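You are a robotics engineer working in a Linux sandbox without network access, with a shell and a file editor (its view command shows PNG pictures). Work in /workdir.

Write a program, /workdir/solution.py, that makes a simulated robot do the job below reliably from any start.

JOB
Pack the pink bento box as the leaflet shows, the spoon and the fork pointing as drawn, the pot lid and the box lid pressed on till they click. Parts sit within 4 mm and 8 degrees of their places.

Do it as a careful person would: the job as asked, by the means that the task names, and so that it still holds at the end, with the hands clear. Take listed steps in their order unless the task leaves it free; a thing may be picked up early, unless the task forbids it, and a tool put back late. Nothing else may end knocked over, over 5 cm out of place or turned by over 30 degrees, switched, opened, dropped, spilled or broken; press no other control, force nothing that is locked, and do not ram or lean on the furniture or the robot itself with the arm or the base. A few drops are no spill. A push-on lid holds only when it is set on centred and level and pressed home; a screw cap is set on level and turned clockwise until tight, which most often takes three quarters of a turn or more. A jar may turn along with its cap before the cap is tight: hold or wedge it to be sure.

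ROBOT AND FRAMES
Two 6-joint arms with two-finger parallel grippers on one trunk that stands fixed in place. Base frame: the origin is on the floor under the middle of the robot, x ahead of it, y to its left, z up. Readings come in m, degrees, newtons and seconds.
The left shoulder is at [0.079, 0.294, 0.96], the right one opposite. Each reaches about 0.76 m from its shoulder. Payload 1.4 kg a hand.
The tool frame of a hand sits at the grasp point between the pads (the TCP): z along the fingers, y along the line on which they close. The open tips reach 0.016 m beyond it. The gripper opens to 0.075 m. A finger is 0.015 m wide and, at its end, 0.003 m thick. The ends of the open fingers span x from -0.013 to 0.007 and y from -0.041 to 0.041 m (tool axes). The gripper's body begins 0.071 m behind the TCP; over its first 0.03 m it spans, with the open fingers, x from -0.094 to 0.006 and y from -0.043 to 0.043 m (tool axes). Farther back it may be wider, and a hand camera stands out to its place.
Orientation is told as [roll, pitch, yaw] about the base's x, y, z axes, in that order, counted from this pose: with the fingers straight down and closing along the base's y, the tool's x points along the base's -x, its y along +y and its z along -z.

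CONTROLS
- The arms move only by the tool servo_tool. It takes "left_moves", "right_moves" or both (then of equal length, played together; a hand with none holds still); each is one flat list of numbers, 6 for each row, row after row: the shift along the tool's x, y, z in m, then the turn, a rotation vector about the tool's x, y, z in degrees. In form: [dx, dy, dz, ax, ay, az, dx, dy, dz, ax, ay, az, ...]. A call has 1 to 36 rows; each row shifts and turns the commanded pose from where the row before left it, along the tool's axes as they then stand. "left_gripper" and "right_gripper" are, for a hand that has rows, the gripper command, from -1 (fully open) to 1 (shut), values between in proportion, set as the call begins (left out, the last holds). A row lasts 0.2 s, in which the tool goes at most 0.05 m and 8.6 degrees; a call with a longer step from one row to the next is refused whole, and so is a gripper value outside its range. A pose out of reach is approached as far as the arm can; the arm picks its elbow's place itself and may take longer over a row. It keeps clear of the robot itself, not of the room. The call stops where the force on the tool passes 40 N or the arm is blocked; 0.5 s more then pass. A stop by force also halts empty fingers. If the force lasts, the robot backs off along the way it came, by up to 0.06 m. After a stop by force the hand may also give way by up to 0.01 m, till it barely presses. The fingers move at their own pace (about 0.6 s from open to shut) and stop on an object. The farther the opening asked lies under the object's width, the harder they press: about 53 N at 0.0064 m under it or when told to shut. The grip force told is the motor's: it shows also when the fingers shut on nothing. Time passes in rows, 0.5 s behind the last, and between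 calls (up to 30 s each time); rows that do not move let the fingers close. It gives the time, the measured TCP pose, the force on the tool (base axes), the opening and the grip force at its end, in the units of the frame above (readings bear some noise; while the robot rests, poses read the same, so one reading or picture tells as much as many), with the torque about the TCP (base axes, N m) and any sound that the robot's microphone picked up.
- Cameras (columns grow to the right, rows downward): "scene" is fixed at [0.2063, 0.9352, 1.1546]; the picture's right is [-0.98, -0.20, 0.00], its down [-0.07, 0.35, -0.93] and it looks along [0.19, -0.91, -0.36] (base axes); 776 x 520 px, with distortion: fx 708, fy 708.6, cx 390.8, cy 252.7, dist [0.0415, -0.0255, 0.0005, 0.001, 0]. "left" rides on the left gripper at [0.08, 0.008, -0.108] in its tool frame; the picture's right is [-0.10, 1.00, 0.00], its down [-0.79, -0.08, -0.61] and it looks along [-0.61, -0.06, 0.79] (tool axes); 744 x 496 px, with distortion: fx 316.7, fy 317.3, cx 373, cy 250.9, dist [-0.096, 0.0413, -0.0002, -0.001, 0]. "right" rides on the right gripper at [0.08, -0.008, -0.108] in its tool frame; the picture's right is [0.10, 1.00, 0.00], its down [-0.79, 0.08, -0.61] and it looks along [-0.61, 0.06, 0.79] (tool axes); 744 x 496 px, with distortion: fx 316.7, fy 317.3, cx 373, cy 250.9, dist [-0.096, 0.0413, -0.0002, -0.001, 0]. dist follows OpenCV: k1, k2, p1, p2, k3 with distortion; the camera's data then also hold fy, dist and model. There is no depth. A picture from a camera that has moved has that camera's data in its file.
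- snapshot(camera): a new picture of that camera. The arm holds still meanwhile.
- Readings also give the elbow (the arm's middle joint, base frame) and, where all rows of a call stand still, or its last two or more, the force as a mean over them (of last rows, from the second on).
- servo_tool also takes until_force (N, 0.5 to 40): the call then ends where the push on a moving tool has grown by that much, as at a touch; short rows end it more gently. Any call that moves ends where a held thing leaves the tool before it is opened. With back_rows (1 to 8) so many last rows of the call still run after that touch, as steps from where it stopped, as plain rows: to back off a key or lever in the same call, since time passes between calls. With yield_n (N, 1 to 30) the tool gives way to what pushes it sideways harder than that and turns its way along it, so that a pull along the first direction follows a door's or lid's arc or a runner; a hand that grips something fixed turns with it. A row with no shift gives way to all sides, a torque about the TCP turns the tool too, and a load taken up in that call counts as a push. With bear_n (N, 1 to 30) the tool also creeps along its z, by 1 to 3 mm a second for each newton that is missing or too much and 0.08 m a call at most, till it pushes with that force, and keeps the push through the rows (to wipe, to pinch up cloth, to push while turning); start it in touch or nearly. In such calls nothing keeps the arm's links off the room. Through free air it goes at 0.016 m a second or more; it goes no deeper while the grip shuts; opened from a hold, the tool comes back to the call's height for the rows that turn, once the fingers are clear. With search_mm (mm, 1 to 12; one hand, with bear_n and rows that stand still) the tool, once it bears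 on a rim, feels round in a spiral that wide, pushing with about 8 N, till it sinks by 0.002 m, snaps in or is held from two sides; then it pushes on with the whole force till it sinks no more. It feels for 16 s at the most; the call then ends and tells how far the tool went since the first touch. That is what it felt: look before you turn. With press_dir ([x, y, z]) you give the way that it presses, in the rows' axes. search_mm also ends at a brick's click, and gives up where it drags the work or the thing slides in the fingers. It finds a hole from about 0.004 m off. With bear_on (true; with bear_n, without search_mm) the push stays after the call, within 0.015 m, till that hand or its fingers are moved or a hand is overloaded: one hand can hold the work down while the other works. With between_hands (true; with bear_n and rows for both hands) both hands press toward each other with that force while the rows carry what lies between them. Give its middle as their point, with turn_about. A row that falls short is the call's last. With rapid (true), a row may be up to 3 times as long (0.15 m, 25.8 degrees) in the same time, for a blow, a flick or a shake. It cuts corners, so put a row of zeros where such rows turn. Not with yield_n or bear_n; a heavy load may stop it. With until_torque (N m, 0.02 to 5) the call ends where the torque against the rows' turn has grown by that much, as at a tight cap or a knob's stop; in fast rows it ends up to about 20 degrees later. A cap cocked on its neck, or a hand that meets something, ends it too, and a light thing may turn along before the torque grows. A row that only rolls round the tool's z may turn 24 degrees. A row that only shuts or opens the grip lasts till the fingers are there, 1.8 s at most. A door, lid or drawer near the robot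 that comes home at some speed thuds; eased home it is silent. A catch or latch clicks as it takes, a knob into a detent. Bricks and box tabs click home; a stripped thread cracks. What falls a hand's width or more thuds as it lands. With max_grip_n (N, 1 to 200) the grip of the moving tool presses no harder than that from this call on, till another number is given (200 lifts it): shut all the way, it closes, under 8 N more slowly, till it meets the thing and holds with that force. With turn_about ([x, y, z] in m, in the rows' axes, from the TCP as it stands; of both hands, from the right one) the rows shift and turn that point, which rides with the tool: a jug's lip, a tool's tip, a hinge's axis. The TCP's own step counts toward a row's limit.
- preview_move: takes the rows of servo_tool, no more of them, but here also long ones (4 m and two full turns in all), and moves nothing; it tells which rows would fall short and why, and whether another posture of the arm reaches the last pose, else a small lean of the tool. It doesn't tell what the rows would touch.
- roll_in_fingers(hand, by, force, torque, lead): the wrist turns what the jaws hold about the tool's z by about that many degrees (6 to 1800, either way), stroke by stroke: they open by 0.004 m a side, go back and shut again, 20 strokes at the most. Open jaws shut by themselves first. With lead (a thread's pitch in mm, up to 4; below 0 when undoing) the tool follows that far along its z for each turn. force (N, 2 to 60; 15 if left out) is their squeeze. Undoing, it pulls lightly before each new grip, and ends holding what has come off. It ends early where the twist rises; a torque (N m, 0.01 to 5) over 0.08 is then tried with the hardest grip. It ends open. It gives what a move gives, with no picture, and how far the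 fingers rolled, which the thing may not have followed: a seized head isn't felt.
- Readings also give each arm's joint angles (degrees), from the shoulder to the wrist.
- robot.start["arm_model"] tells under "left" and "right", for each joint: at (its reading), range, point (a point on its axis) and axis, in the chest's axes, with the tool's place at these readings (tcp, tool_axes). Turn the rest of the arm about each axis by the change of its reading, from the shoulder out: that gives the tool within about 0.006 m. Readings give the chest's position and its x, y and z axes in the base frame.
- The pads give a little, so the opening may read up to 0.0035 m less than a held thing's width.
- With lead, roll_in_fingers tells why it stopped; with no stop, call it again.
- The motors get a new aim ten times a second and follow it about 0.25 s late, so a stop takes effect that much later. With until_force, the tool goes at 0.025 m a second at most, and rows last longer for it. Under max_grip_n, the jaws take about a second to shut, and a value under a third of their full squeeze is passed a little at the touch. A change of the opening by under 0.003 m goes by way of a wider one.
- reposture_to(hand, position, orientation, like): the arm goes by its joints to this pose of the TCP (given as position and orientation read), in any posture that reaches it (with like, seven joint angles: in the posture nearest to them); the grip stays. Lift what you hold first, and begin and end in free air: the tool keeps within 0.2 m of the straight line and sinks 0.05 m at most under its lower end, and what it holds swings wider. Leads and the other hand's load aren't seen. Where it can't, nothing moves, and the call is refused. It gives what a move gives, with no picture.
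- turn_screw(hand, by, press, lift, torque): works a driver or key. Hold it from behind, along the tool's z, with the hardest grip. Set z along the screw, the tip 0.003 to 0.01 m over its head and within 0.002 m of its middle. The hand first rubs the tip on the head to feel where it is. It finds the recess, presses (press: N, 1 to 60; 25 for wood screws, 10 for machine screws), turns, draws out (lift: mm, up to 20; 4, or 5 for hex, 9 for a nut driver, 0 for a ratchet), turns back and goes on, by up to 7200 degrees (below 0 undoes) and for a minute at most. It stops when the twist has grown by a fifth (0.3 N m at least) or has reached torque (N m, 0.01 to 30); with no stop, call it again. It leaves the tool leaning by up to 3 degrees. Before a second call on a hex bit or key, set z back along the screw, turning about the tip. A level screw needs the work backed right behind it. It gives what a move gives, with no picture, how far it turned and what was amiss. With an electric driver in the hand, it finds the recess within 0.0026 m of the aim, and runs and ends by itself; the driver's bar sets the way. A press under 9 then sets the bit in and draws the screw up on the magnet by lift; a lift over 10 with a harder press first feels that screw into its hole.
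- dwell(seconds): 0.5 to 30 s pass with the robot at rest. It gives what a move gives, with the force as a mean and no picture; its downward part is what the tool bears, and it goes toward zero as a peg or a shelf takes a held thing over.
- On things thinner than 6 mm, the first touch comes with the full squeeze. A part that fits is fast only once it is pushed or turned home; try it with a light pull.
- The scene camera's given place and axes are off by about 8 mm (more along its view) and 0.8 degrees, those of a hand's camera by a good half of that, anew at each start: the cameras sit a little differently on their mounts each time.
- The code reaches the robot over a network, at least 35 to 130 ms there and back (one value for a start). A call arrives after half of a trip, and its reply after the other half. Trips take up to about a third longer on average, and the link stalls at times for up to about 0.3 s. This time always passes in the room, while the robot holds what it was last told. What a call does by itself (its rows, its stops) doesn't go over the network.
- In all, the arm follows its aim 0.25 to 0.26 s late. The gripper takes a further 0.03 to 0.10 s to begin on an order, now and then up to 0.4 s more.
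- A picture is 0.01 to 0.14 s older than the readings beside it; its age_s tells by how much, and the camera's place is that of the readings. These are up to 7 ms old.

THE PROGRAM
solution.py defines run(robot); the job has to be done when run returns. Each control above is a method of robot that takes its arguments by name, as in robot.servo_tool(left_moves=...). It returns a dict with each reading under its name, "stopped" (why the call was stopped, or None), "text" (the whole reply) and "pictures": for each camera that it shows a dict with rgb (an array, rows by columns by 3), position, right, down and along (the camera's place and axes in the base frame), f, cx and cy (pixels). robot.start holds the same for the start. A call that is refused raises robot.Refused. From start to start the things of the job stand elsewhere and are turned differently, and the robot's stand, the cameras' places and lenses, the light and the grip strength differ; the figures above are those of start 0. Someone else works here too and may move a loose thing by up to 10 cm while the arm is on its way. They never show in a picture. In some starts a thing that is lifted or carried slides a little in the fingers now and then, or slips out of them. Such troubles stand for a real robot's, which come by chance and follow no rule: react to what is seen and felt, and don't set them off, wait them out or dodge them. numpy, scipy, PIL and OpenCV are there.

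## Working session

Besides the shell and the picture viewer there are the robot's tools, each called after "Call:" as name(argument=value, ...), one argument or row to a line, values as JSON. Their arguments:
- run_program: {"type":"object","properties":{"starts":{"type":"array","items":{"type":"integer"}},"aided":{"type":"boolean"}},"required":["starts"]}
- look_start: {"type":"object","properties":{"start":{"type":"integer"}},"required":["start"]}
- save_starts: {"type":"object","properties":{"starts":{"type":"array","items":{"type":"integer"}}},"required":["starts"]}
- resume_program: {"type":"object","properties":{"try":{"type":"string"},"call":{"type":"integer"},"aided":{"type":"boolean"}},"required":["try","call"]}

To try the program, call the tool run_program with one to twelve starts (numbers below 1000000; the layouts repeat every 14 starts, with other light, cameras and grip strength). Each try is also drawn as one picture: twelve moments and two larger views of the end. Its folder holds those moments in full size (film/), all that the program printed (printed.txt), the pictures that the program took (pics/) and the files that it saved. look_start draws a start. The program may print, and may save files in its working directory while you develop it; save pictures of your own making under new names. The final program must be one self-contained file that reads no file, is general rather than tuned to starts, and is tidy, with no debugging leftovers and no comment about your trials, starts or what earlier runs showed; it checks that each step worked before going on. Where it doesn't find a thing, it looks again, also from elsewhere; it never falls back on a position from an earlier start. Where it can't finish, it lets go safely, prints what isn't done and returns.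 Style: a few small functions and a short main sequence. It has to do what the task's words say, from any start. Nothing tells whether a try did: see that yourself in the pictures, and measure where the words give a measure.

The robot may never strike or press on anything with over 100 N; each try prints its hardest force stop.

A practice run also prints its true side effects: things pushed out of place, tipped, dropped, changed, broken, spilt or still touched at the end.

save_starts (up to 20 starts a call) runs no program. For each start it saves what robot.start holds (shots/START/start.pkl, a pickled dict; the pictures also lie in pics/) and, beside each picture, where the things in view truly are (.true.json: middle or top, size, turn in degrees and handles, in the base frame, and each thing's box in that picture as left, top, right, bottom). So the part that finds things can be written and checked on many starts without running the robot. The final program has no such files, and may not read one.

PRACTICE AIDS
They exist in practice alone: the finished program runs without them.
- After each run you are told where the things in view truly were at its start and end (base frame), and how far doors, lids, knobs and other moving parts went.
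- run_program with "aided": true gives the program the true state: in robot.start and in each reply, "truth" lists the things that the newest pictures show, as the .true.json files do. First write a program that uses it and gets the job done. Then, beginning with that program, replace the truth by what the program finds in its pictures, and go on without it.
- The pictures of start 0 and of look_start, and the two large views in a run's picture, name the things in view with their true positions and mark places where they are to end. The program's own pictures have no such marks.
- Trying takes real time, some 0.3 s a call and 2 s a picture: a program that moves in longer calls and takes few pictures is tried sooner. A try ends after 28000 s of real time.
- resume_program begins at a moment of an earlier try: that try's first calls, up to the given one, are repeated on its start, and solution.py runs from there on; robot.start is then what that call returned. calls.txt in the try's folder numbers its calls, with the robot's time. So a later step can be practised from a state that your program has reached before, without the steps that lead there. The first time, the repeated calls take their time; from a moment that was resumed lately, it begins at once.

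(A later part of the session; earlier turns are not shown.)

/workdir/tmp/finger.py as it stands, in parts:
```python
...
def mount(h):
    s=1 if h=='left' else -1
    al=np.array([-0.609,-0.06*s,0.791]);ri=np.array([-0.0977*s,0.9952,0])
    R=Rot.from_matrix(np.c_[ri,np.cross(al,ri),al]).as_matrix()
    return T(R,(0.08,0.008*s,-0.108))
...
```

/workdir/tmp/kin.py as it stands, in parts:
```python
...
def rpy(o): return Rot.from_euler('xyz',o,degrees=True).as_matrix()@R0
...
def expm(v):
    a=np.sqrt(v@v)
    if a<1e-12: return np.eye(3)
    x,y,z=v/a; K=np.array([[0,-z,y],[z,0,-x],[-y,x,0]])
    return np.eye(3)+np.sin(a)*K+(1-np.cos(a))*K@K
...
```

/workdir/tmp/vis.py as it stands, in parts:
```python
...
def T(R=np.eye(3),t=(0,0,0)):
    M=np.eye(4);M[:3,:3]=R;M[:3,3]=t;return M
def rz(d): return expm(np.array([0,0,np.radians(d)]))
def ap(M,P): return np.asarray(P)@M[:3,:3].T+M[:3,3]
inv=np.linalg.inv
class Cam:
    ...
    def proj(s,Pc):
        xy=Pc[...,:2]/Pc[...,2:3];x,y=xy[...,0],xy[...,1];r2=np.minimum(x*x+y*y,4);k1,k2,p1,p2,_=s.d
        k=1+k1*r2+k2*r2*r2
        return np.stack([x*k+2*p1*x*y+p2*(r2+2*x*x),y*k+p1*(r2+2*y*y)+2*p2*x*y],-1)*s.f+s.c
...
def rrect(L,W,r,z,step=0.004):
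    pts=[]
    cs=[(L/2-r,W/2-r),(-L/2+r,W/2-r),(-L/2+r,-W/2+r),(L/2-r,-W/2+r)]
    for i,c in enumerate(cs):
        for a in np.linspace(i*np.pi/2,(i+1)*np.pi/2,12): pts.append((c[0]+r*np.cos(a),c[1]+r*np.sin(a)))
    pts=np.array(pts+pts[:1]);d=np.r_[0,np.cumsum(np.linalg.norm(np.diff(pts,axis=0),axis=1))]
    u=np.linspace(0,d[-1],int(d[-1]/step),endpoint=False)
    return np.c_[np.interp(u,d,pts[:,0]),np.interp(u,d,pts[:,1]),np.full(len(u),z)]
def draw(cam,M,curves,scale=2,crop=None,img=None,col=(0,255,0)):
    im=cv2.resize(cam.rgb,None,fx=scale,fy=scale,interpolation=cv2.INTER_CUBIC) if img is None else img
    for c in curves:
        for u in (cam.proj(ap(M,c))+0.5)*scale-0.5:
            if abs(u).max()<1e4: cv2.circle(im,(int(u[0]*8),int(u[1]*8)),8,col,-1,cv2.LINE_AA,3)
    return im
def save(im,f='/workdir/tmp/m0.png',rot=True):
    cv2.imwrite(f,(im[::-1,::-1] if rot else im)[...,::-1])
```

View /workdir/tmp/m2.png

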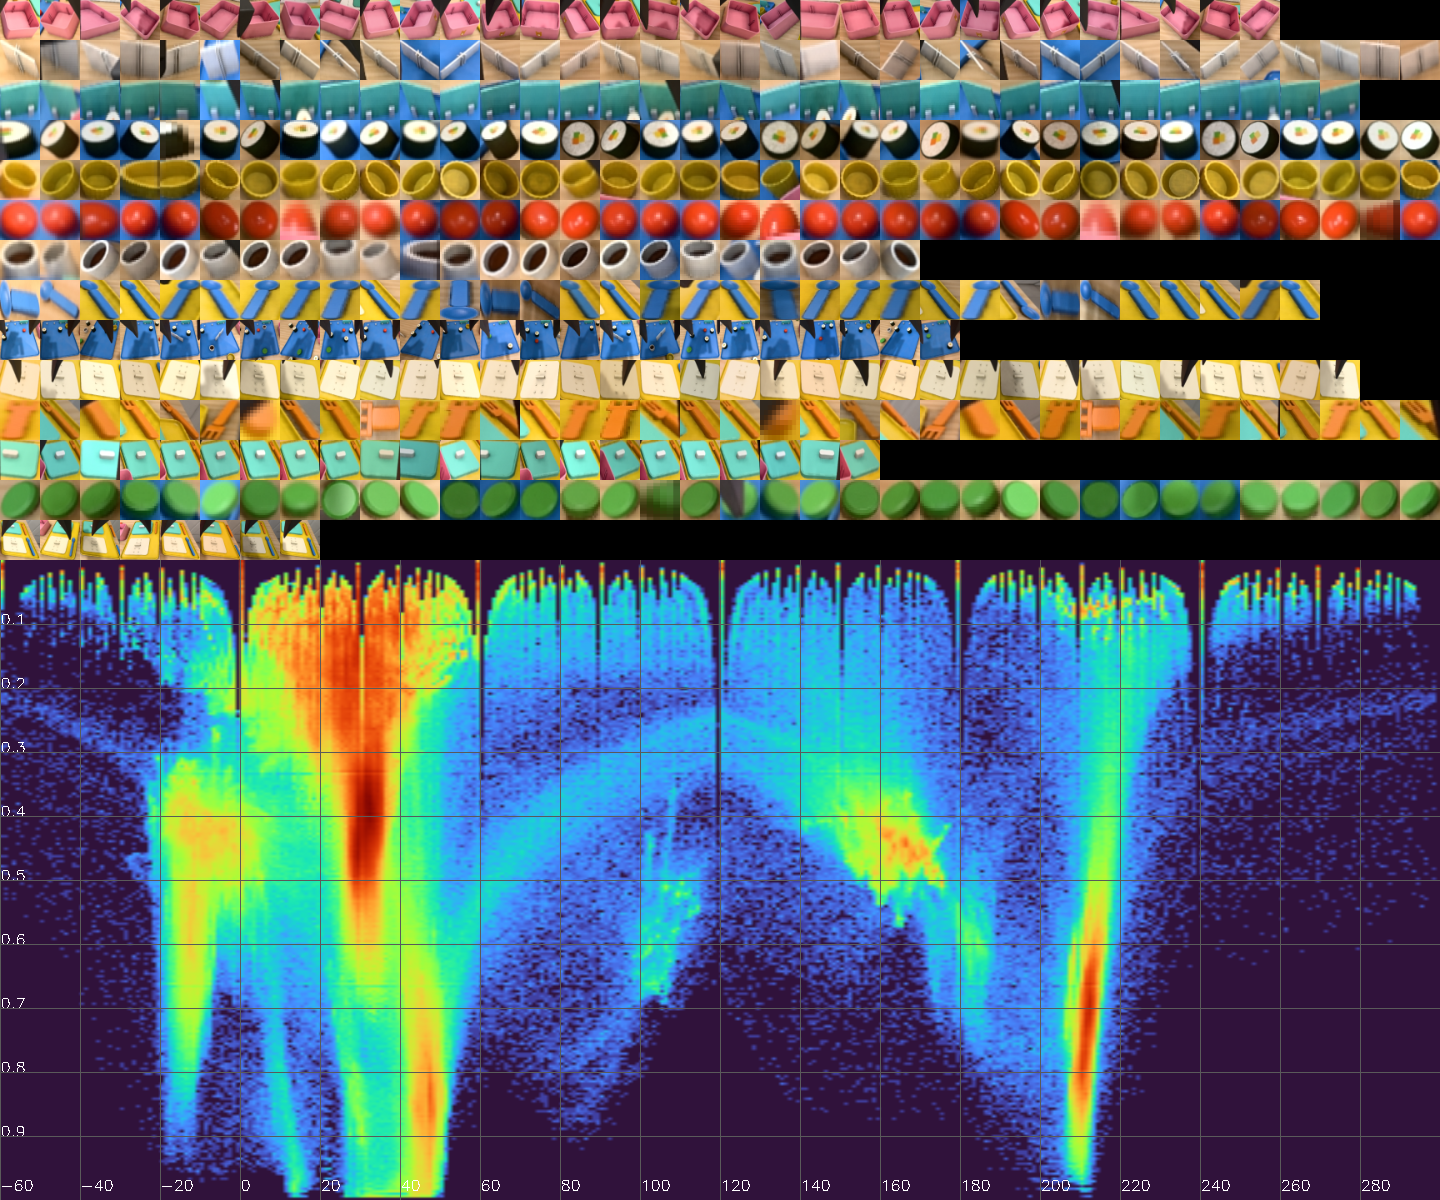

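```bash
cd /workdir; cat > tmp/fit0.py <<'E'
import sys;sys.path.insert(0,'/workdir/tmp')
from vis import *
from finger import mount,pose as mpose
FV,FX=pickle.load(open('/workdir/tmp/finger.pkl','rb'))
def band(x,a,b,s): return np.clip((x-a)/s+.5,0,1)*np.clip((b-x)/s+.5,0,1)
def member(rgb,name):
    hsv=cv2.cvtColor(np.clip(rgb,0,255).astype('f4')/255,cv2.COLOR_RGB2HSV);h=(hsv[...,0]+60)%360-60;s=hsv[...,1];v=hsv[...,2]
    c=dict(pink=(-35,9,.22,2,.15),teal=(135,195,.25,2,.15),cream=(20,70,-1,.42,.2),yellow=(38,60,.52,2,.15),blue=(200,225,.42,2,.15),white=(-99,999,-1,.3,.25),
      green=(85,135,.3,2,.12),red=(0,19,.58,2,.15),orange=(18,36,.66,2,.2))[name]
    return band(h,c[0],c[1],4)*band(s,c[2],c[3],.08)*band(v,c[4],9,.06)
def hull_edges(V,M,step=3/317):
    C=ap(M,V);xy=(C[:,:2]/np.maximum(C[:,2:],1e-3)).astype('f4');i=cv2.convexHull(xy,returnPoints=False).ravel();i=np.r_[i,i[0]]
    d=np.r_[0,np.cumsum(np.linalg.norm(np.diff(np.clip(xy[i],-2,2),axis=0),axis=1))]
    u=np.arange(step/2,d[-1],step);k=np.searchsorted(d,u)-1;f=((u-d[k])/(d[k+1]-d[k]))[:,None]
    return V[i[k]]*(1-f)+V[i[k+1]]*f,V[i[k+1]]-V[i[k]]
def loop(V): return V,np.roll(V,-1,0)-np.roll(V,1,0)
def hand_mask(c,Mc,w):
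    m=np.zeros(c.rgb.shape[:2],'u1');Mi=inv(Mc)
    for sd in(1,-1):
        for V in(np.array([FV[1],FV[2],FV[3],FV[4],FV[5],[.007,0,-.011]]),np.array([FV[1],FV[5],[.007,0,-.011],[.007,.024,-.05],[.008,.024,-.07],[-.09,0,-.05],[-.09,.02,-.05],[.008,0,-.07]])):
            cv2.fillConvexPoly(m,cv2.convexHull(c.proj(ap(Mi,(V+[0,w/2,0])*[1,sd,1])).astype('i4')),1)
    cv2.fillConvexPoly(m,cv2.convexHull(c.proj(ap(Mi,np.array([[x,y,z] for x in(-.09,.009) for y in(-.045,.045) for z in(-.058,-.1)]))).clip(-2000,2000).astype('i4')),1)
    return cv2.dilate(m,np.ones((7,7),'u1'))
def find(c,M,P,D,col,kind,k):
    uv=c.proj(ap(M,P));D=D/np.linalg.norm(D,axis=1)[:,None];t=c.proj(ap(M,P+1e-4*D))-uv;t/=np.linalg.norm(t,axis=1)[:,None]+1e-12
    n=np.c_[t[:,1],-t[:,0]];s=np.arange(-k-3,k+3.01,.5)
    p=(uv[:,None]+n[:,None]*s[None,:,None])
    v=sum(cv2.remap(c.fl,*np.moveaxis((p+t[:,None]*o).astype('f4'),-1,0),cv2.INTER_CUBIC,borderMode=cv2.BORDER_REPLICATE) for o in(-1,0,1))/3
    dv=(v[:,2:]-v[:,:-2])[:,4:-4];g=np.linalg.norm(dv,axis=2);m=member(v,col);ins=m[:,1:-9];out=m[:,9:-1];s=s[5:-5]
    if kind=='sil': w=ins*(1-.9*out)
    else:
        g=np.maximum(dv.sum(2)*kind,0)/1.7;w=(ins if kind<0 else out)
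    pk=np.zeros(g.shape,bool);pk[:,1:-1]=(g[:,1:-1]>=g[:,2:])&(g[:,1:-1]>g[:,:-2])
    sc=pk*w*g/(g+8)*np.exp(-.5*(s/k)**2);i=np.clip(sc.argmax(1),1,g.shape[1]-2);r=np.arange(len(i))
    a,b,cc=g[r,i-1],g[r,i],g[r,i+1];off=s[i]+.25*np.clip((a-cc)/np.minimum(a-2*b+cc,-1e-6),-1,1)
    e=uv+n*off[:,None];ui=uv.round().astype(int)
    vis=(ui[:,0]>2)&(ui[:,1]>2)&(ui[:,0]<741)&(ui[:,1]<493)&(ap(M,P)[:,2]>.02);vis[vis]=c.mask[ui[vis,1],ui[vis,0]]==0
    return e,n,sc.max(1)*vis*(sc.max(1)>.15),vis
def fit(c,M,model,ks=(10,6,3,2,2),sig=(1,1,1,1,1,1)):
    M0=M.copy();x=np.zeros(6);Pr=np.diag(1/np.array(sig,float)**2)
    for k in ks:
        O=[(P,)+find(c,M,P,D,col,kind,k) for P,D,col,kind in model(M)];P,e,n,w,vis=[np.concatenate(z) for z in zip(*O)]
        for it in range(3):
            C=ap(M,P);uv=c.proj(C);r=((e-uv)*n).sum(1)
            Jc=np.stack([((c.proj(C+1e-5*a)-uv)*n).sum(1)/1e-5 for a in np.eye(3)],1)@M[:3,:3];Jm=np.c_[Jc,np.cross(P,Jc)]
            ww=w/(1+(r/(.25*k))**2)/.6**2
            H=Jm.T@(Jm*ww[:,None])+Pr;d=np.linalg.solve(H,Jm.T@(ww*r)-Pr@x);x+=d;M=M@T(expm(d[3:]),d[:3])
    good=(w>0)&(abs(r)<1)
    return M,dict(frac=good.sum()/max(vis.sum(),1),n=good.sum(),rms=np.sqrt(np.mean(r[good]**2)),cov=inv(H),e=e[good],O=O)
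def boxmodel(L=.176,W=.116,H=.058,r=.018,t=.003,rb=None):
    top=rrect(L,W,r,H,.002);bot=rrect(L,W,r,0,.002);inn=rrect(L-2*t,W-2*t,r-t,H,.003)
    def m(M):
        eye=inv(M)[:3,3];P,D=loop(top);near=((eye-P)*np.c_[D[:,1],-D[:,0],0*D[:,0]]).sum(1)/np.linalg.norm(D,axis=1)>0.015
        Pi,Di=loop(inn);far=((eye-Pi)*np.c_[Di[:,1],-Di[:,0],0*Di[:,0]]).sum(1)/np.linalg.norm(Di,axis=1)<-0.015
        return [hull_edges(np.vstack([top,bot]),M)+('pink','sil'),(P[near],-D[near],'pink',-1),(Pi[far],Di[far],'pink',-1)][:3 if near.any() else 3:1 if near.any() else 2]
    return m
def view(pic,read,h,s):
    c=Cam(pic);c.Mc=mpose(mount(h),FX[(s,h)]);c.tool=T(rpy(read[h+'_orientation']),read[h+'_position']);c.T=c.tool@c.Mc
    c.fl=c.rgb.astype('f4');c.mask=hand_mask(c,c.Mc,read[h+'_gripper_width']);return c
def show(c,M,model,info,scale=2):
    im=draw(c,M,[m[0] for m in model(M)],scale,col=(0,0,255))
    for u in (info['e']+.5)*scale-.5: cv2.circle(im,(int(u[0]*8),int(u[1]*8)),6,(0,255,0),-1,cv2.LINE_AA,3)
    return im
def e6(M): return np.r_[M[:3,3]*1e3,np.degrees(Rot.from_matrix(M[:3,:3]).as_rotvec())]
np.set_printoptions(suppress=True,linewidth=170,precision=2)
E
cat > tmp/t.py <<'E'
from fit0 import *
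B=T(rz(-83),(0.422,0.026,0.745));bm=boxmodel();ims=[]
L=pickle.load(open('runs/006_start13/log.pkl','rb'))[19:23]+[l for l in pickle.load(open('runs/007_start13/log.pkl','rb')) if l['tag']!='grip']
for l in L:
    c=view(l['pic'],l['read'],'left',13);M,info=fit(c,inv(c.T)@B,bm,(16,10,6,3,2,2))
    tool=B@inv(M)@inv(c.Mc)
    print(l['tag'],(tool[:3,3]-c.tool[:3,3])*1e3,np.degrees(Rot.from_matrix(tool[:3,:3]@c.tool[:3,:3].T).as_rotvec()),c.tool[:3,3]*1e3,round(info['frac'],2),info['n'],round(info['rms'],2))
    ims.append(show(c,M,bm,info)[::-1,::-1])
save(np.vstack([ims[3][200:900],ims[4][300:]]),rot=False)
E
cd tmp; sed -i "s#'runs/#'../runs/#g" t.py; python3 t.py
```

```text
obj [ 4.73 -0.69 -1.04] [ 2.12 -2.52  0.32] [463.8  34.  851.9] 0.92 344 0.43
obj [ 3.8  -3.26  1.15] [ 1.77 -2.72  0.4 ] [427.4 -12.7 842.3] 0.87 278 0.31
obj [ 2.6  -0.9   1.04] [ 2.4  -2.35  0.23] [396.2  -4.5 845.5] 0.9 362 0.37
obj [ 1.53 -0.1   1.52] [ 2.22 -2.12  0.79] [303.2  26.8 826.3] 0.65 221 0.48
ax1 [-7.24 -2.11 -0.05] [ 2.05 -5.86  0.65] [403.2  57.7 871.4] 0.59 275 0.45
ax1 [-7.53 -2.22  0.16] [ 1.91 -5.78  0.6 ] [404.3  59.  871.4] 0.6 278 0.48
ax1 [-7.22 -2.34  0.22] [ 2.05 -5.84  0.63] [404.2  61.3 870.6] 0.61 286 0.47
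ax1 [-6.98 -2.21 -0.1 ] [ 2.13 -5.77  0.64] [402.7  63.8 868.5] 0.61 285 0.46
ax1 [-6.92 -2.1   0.25] [ 2.13 -5.85  0.64] [402.6  63.7 868.3] 0.62 291 0.47
ax1 [-6.9  -1.96  0.16] [ 2.08 -5.87  0.6 ] [402.6  63.6 868.4] 0.64 303 0.48
ax1 [-6.5  -1.25  0.6 ] [ 2.15 -5.82  0.77] [402.9  62.3 868.8] 0.61 284 0.47
ax1 [-5.94 -0.26  0.32] [ 2.14 -5.79  0.96] [403.   60.8 869.9] 0.61 285 0.47
ax1 [-6.07 -0.15  0.51] [ 2.02 -5.78  0.94] [405.   58.4 872.3] 0.6 280 0.46
ax1 [-6.18 -0.32  0.41] [ 1.83 -5.84  0.93] [405.2  55.4 874.5] 0.64 293 0.49
ax1 [-6.21 -0.39  0.77] [ 1.73 -5.89  0.93] [405.8  53.  874.5] 0.63 290 0.5
ax1 [-6.12 -0.01  0.75] [ 1.75 -5.82  0.89] [405.1  51.6 874.3] 0.64 295 0.5
ax1 [-6.14 -0.29  0.62] [ 1.84 -5.78  0.89] [405.   51.9 874.4] 0.62 287 0.48
ax1 [-6.75 -1.17  0.43] [ 1.83 -5.78  0.79] [405.6  52.8 874.6] 0.63 290 0.47
ax1 [-7.07 -1.2   0.14] [ 1.79 -5.88  0.8 ] [405.2  53.5 874.1] 0.62 284 0.49
ax1 [-7.4  -2.19  0.34] [ 1.94 -5.8   0.74] [405.   54.9 873. ] 0.63 289 0.46
dither [-6.33 -1.24  0.02] [ 2.05 -5.8   0.87] [404.1  58.7 870.8] 0.6 281 0.46
dither [-6.93 -1.16  0.93] [ 1.84 -5.75  0.7 ] [408.5  58.5 873.9] 0.59 271 0.48
dither [-6.81 -1.44  0.96] [ 2.13 -5.81  0.78] [407.4  62.1 870.7] 0.6 278 0.45
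dither [-6.58 -1.03  0.53] [ 2.04 -5.77  0.84] [407.   62.1 873.1] 0.61 284 0.48
dither [-6.81 -1.83  0.21] [ 2.01 -5.8   0.74] [403.8  58.4 870.1] 0.6 278 0.46
dither [-6.74 -1.7   0.17] [ 2.05 -5.79  0.68] [403.8  59.3 869.2] 0.6 279 0.45
```

View /workdir/tmp/m0.png

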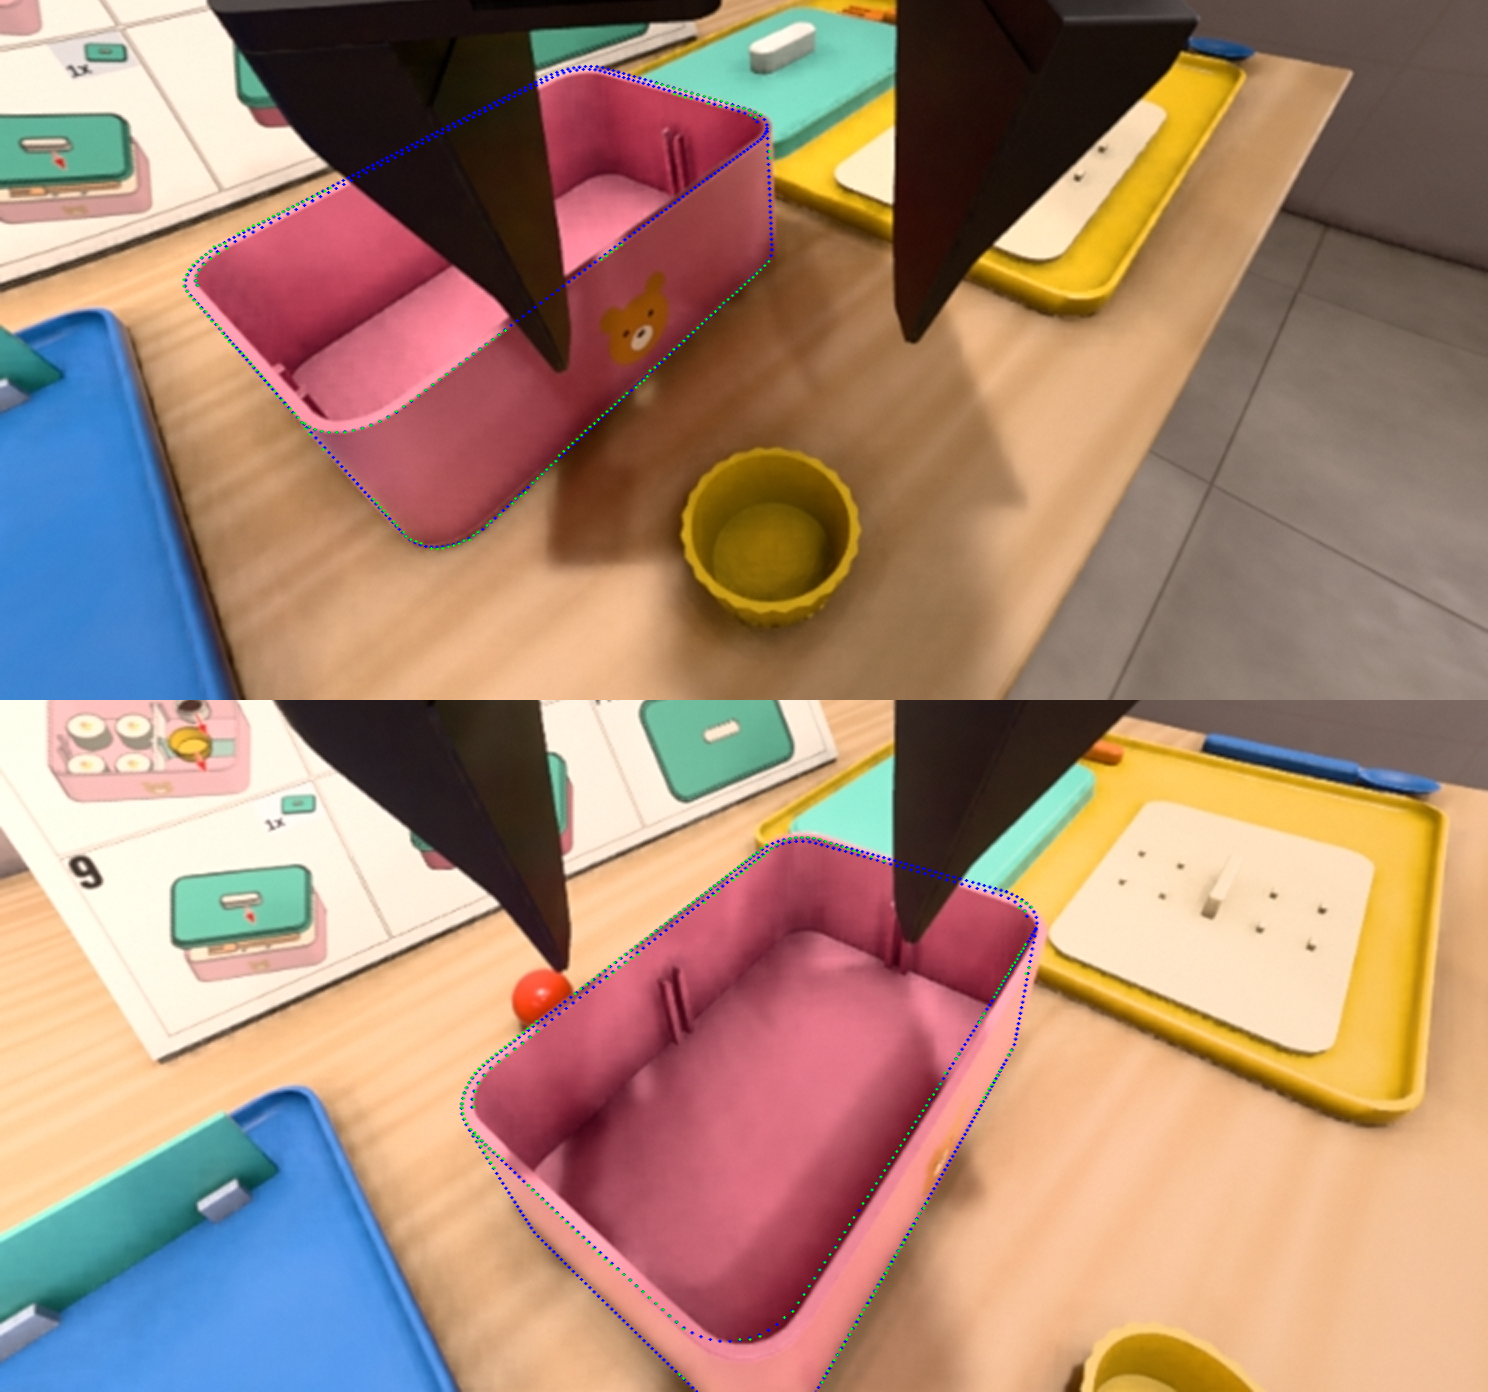

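```bash
cd /workdir; ls; ls tmp runs; cat tmp/kin.py; cat tmp/base2.py; cat tmp/vis.py
```

```text
pics
runs
shots
solution.py
start0
tmp
runs:
002_start7
003_start0
004_start13
005_start13
006_start13
007_start13
009_start0
009_start5

tmp:
base.py
base2.py
finger.pkl
finger.py
fit0.py
kin.py
lst.py
m0.png
m1.png
m2.png
mont.py
t.py
vis.py
import numpy as np
from scipy.spatial.transform import Rotation as Rot
R0=np.diag([-1.,1,-1])
def rpy(o): return Rot.from_euler('xyz',o,degrees=True).as_matrix()@R0
def torpy(R): return Rot.from_matrix(R@R0).as_euler('xyz',degrees=True)
def expm(v):
    a=np.sqrt(v@v)
    if a<1e-12: return np.eye(3)
    x,y,z=v/a; K=np.array([[0,-z,y],[z,0,-x],[-y,x,0]])
    return np.eye(3)+np.sin(a)*K+(1-np.cos(a))*K@K
J=[0,1,3,4,5,6]
class Kin:
    def __init__(s,start,h):
        m=start['arm_model'][h]
        s.q0=np.radians(m['at'])[J]; s.lim=np.radians(m['range'])[J]
        c=np.array(start['chest position'])
        s.pt=np.array(m['point'])[J]+c; s.ax=np.array(m['axis'])[J]; s.ax/=np.linalg.norm(s.ax,axis=1)[:,None]
        s.tcp=np.array(m['tcp'])+c; s.R=Rot.from_matrix(np.array(m['tool_axes']).T).as_matrix()
    def fk(s,q,jac=False):
        R=np.eye(3);t=np.zeros(3);P=[];A=[]
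        for i in range(6):
            P.append(R@s.pt[i]+t);A.append(R@s.ax[i])
            Ri=expm(s.ax[i]*(q[i]-s.q0[i])); t=t+R@(s.pt[i]-Ri@s.pt[i]); R=R@Ri
        p=R@s.tcp+t
        if jac:
            A=np.array(A);return p,R@s.R,np.vstack([np.cross(A,p-np.array(P)).T,A.T])
        return p,R@s.R
    def ik(s,p,R,q=None,margin=0.0,n=40):
        q=s.q0.copy() if q is None else q.copy()
        lo=s.lim[:,0]+margin;hi=s.lim[:,1]-margin; lo[2]=np.radians(15)
        for i in range(n):
            pp,RR,Jm=s.fk(q,True)
            e=np.r_[p-pp,0.2*Rot.from_matrix(R@RR.T).as_rotvec()];Jm[3:]*=0.2
            if np.linalg.norm(e)<1e-4:break
            dq=np.linalg.solve(Jm.T@Jm+1e-4*np.eye(6),Jm.T@e); dq*=min(1,0.5/np.abs(dq).max())
            q=np.clip(q+dq,lo,hi)
        return q,np.linalg.norm(e)
import cv2, time, pickle
def rows(p0,Ra,p1,Rb,step=0.04,ang=8.0):
    rv=Rot.from_matrix(Ra.T@Rb).as_rotvec()
    n=max(1,int(np.ceil(max(np.linalg.norm(p1-p0)/step,np.degrees(np.linalg.norm(rv))/ang))))
    out=[];R=Ra
    for i in range(n):
        out.append(np.r_[R.T@(p1-p0)/n,np.degrees(rv)/n]);R=R@Rot.from_rotvec(rv/n).as_matrix()
    return out
def ori(yaw,tilt): return rpy([0,-tilt,yaw])
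class A:
    def __init__(s,robot):
        s.r=robot; s.last=robot.start; s.log=[]
        try: s.K={h:Kin(robot.start,h) for h in('left','right')}
        except KeyError: s.K=None
    def pose(s,h): return np.array(s.last[h+'_position']),rpy(s.last[h+'_orientation'])
    def q(s,h): return np.radians(s.last[h+'_joint angles'])[J]
    def send(s,h,rw,**k):
        for i in range(0,len(rw),36):
            s.last=s.r.servo_tool(**{h+'_moves':[float(x) for x in np.concatenate(rw[i:i+36])]},**k)
        return s.last
    def go(s,h,p,R,step=0.04,quiet=False,**k):
        p0,Ra=s.pose(h)
        s.send(h,rows(p0,Ra,np.array(p,float),R,step),**k)
        if not quiet: print('go',h,np.round(p,4),np.round(torpy(R),1),'->',s.last[h+'_position'],s.last[h+'_orientation'],s.last[h+'_contact_force'],s.last['stopped'],s.last['time'])
        return s.last
    def goj(s,h,p,R):
        q0=s.q(h);q1,e=s.K[h].ik(np.array(p,float),R,q0,0.02)
        if e>2e-3: print('unreachable',h,np.round(p,3),np.round(torpy(R)),e); return False
        pa,Ra=s.K[h].fk(q0);rw=[]
        n=max(1,int(np.abs(q1-q0).max()/0.1)+1)
        for i in range(1,n+1):
            pb,Rb=s.K[h].fk(q0+(q1-q0)*i/n); rw+=rows(pa,Ra,pb,Rb,0.048,8.4);pa,Ra=pb,Rb
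        s.send(h,rw)
        print('goj',h,np.round(p,4),np.round(torpy(R),1),'->',s.last[h+'_position'],s.last[h+'_orientation'],s.last[h+'_contact_force'],s.last['stopped'],s.last['time'])
        return True
    def snap(s,c,tag=''):
        r=s.r.snapshot(camera=c)
        s.log.append(dict(tag=tag,cam=c,pic=r['pictures'][c],read={k:v for k,v in s.last.items() if k not in('pictures','text','truth')},truth=r.get('truth')))
        return r
    def save(s): pickle.dump(s.log,open('log.pkl','wb'))
import numpy as np, cv2, pickle
from kin import *
def T(R=np.eye(3),t=(0,0,0)):
    M=np.eye(4);M[:3,:3]=R;M[:3,3]=t;return M
def rz(d): return expm(np.array([0,0,np.radians(d)]))
def ap(M,P): return np.asarray(P)@M[:3,:3].T+M[:3,3]
inv=np.linalg.inv
class Cam:
    def __init__(s,p):
        s.rgb=p['rgb'];s.f=np.array([p['f'],p['fy']]);s.c=np.array([p['cx'],p['cy']]);s.d=np.array(p['dist'],float)
        R=Rot.from_matrix(np.c_[p['right'],p['down'],p['along']]).as_matrix()
        s.T=T(R,p['position'])
    def proj(s,Pc):
        xy=Pc[...,:2]/Pc[...,2:3];x,y=xy[...,0],xy[...,1];r2=np.minimum(x*x+y*y,4);k1,k2,p1,p2,_=s.d
        k=1+k1*r2+k2*r2*r2
        return np.stack([x*k+2*p1*x*y+p2*(r2+2*x*x),y*k+p1*(r2+2*y*y)+2*p2*x*y],-1)*s.f+s.c
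    def ray(s,uv):
        K=np.array([[s.f[0],0,s.c[0]],[0,s.f[1],s.c[1]],[0,0,1]])
        xy=cv2.undistortPointsIter(np.array(uv,float).reshape(-1,1,2),K,s.d,None,None,(3,30,1e-8)).reshape(-1,2)
        return np.c_[xy,np.ones(len(xy))]
def rrect(L,W,r,z,step=0.004):
    pts=[]
    cs=[(L/2-r,W/2-r),(-L/2+r,W/2-r),(-L/2+r,-W/2+r),(L/2-r,-W/2+r)]
    for i,c in enumerate(cs):
        for a in np.linspace(i*np.pi/2,(i+1)*np.pi/2,12): pts.append((c[0]+r*np.cos(a),c[1]+r*np.sin(a)))
    pts=np.array(pts+pts[:1]);d=np.r_[0,np.cumsum(np.linalg.norm(np.diff(pts,axis=0),axis=1))]
    u=np.linspace(0,d[-1],int(d[-1]/step),endpoint=False)
    return np.c_[np.interp(u,d,pts[:,0]),np.interp(u,d,pts[:,1]),np.full(len(u),z)]
def draw(cam,M,curves,scale=2,crop=None,img=None,col=(0,255,0)):
    im=cv2.resize(cam.rgb,None,fx=scale,fy=scale,interpolation=cv2.INTER_CUBIC) if img is None else img
    for c in curves:
        for u in (cam.proj(ap(M,c))+0.5)*scale-0.5:
            if abs(u).max()<1e4: cv2.circle(im,(int(u[0]*8),int(u[1]*8)),8,col,-1,cv2.LINE_AA,3)
    return im
def save(im,f='/workdir/tmp/m0.png',rot=True):
    cv2.imwrite(f,(im[::-1,::-1] if rot else im)[...,::-1])
```

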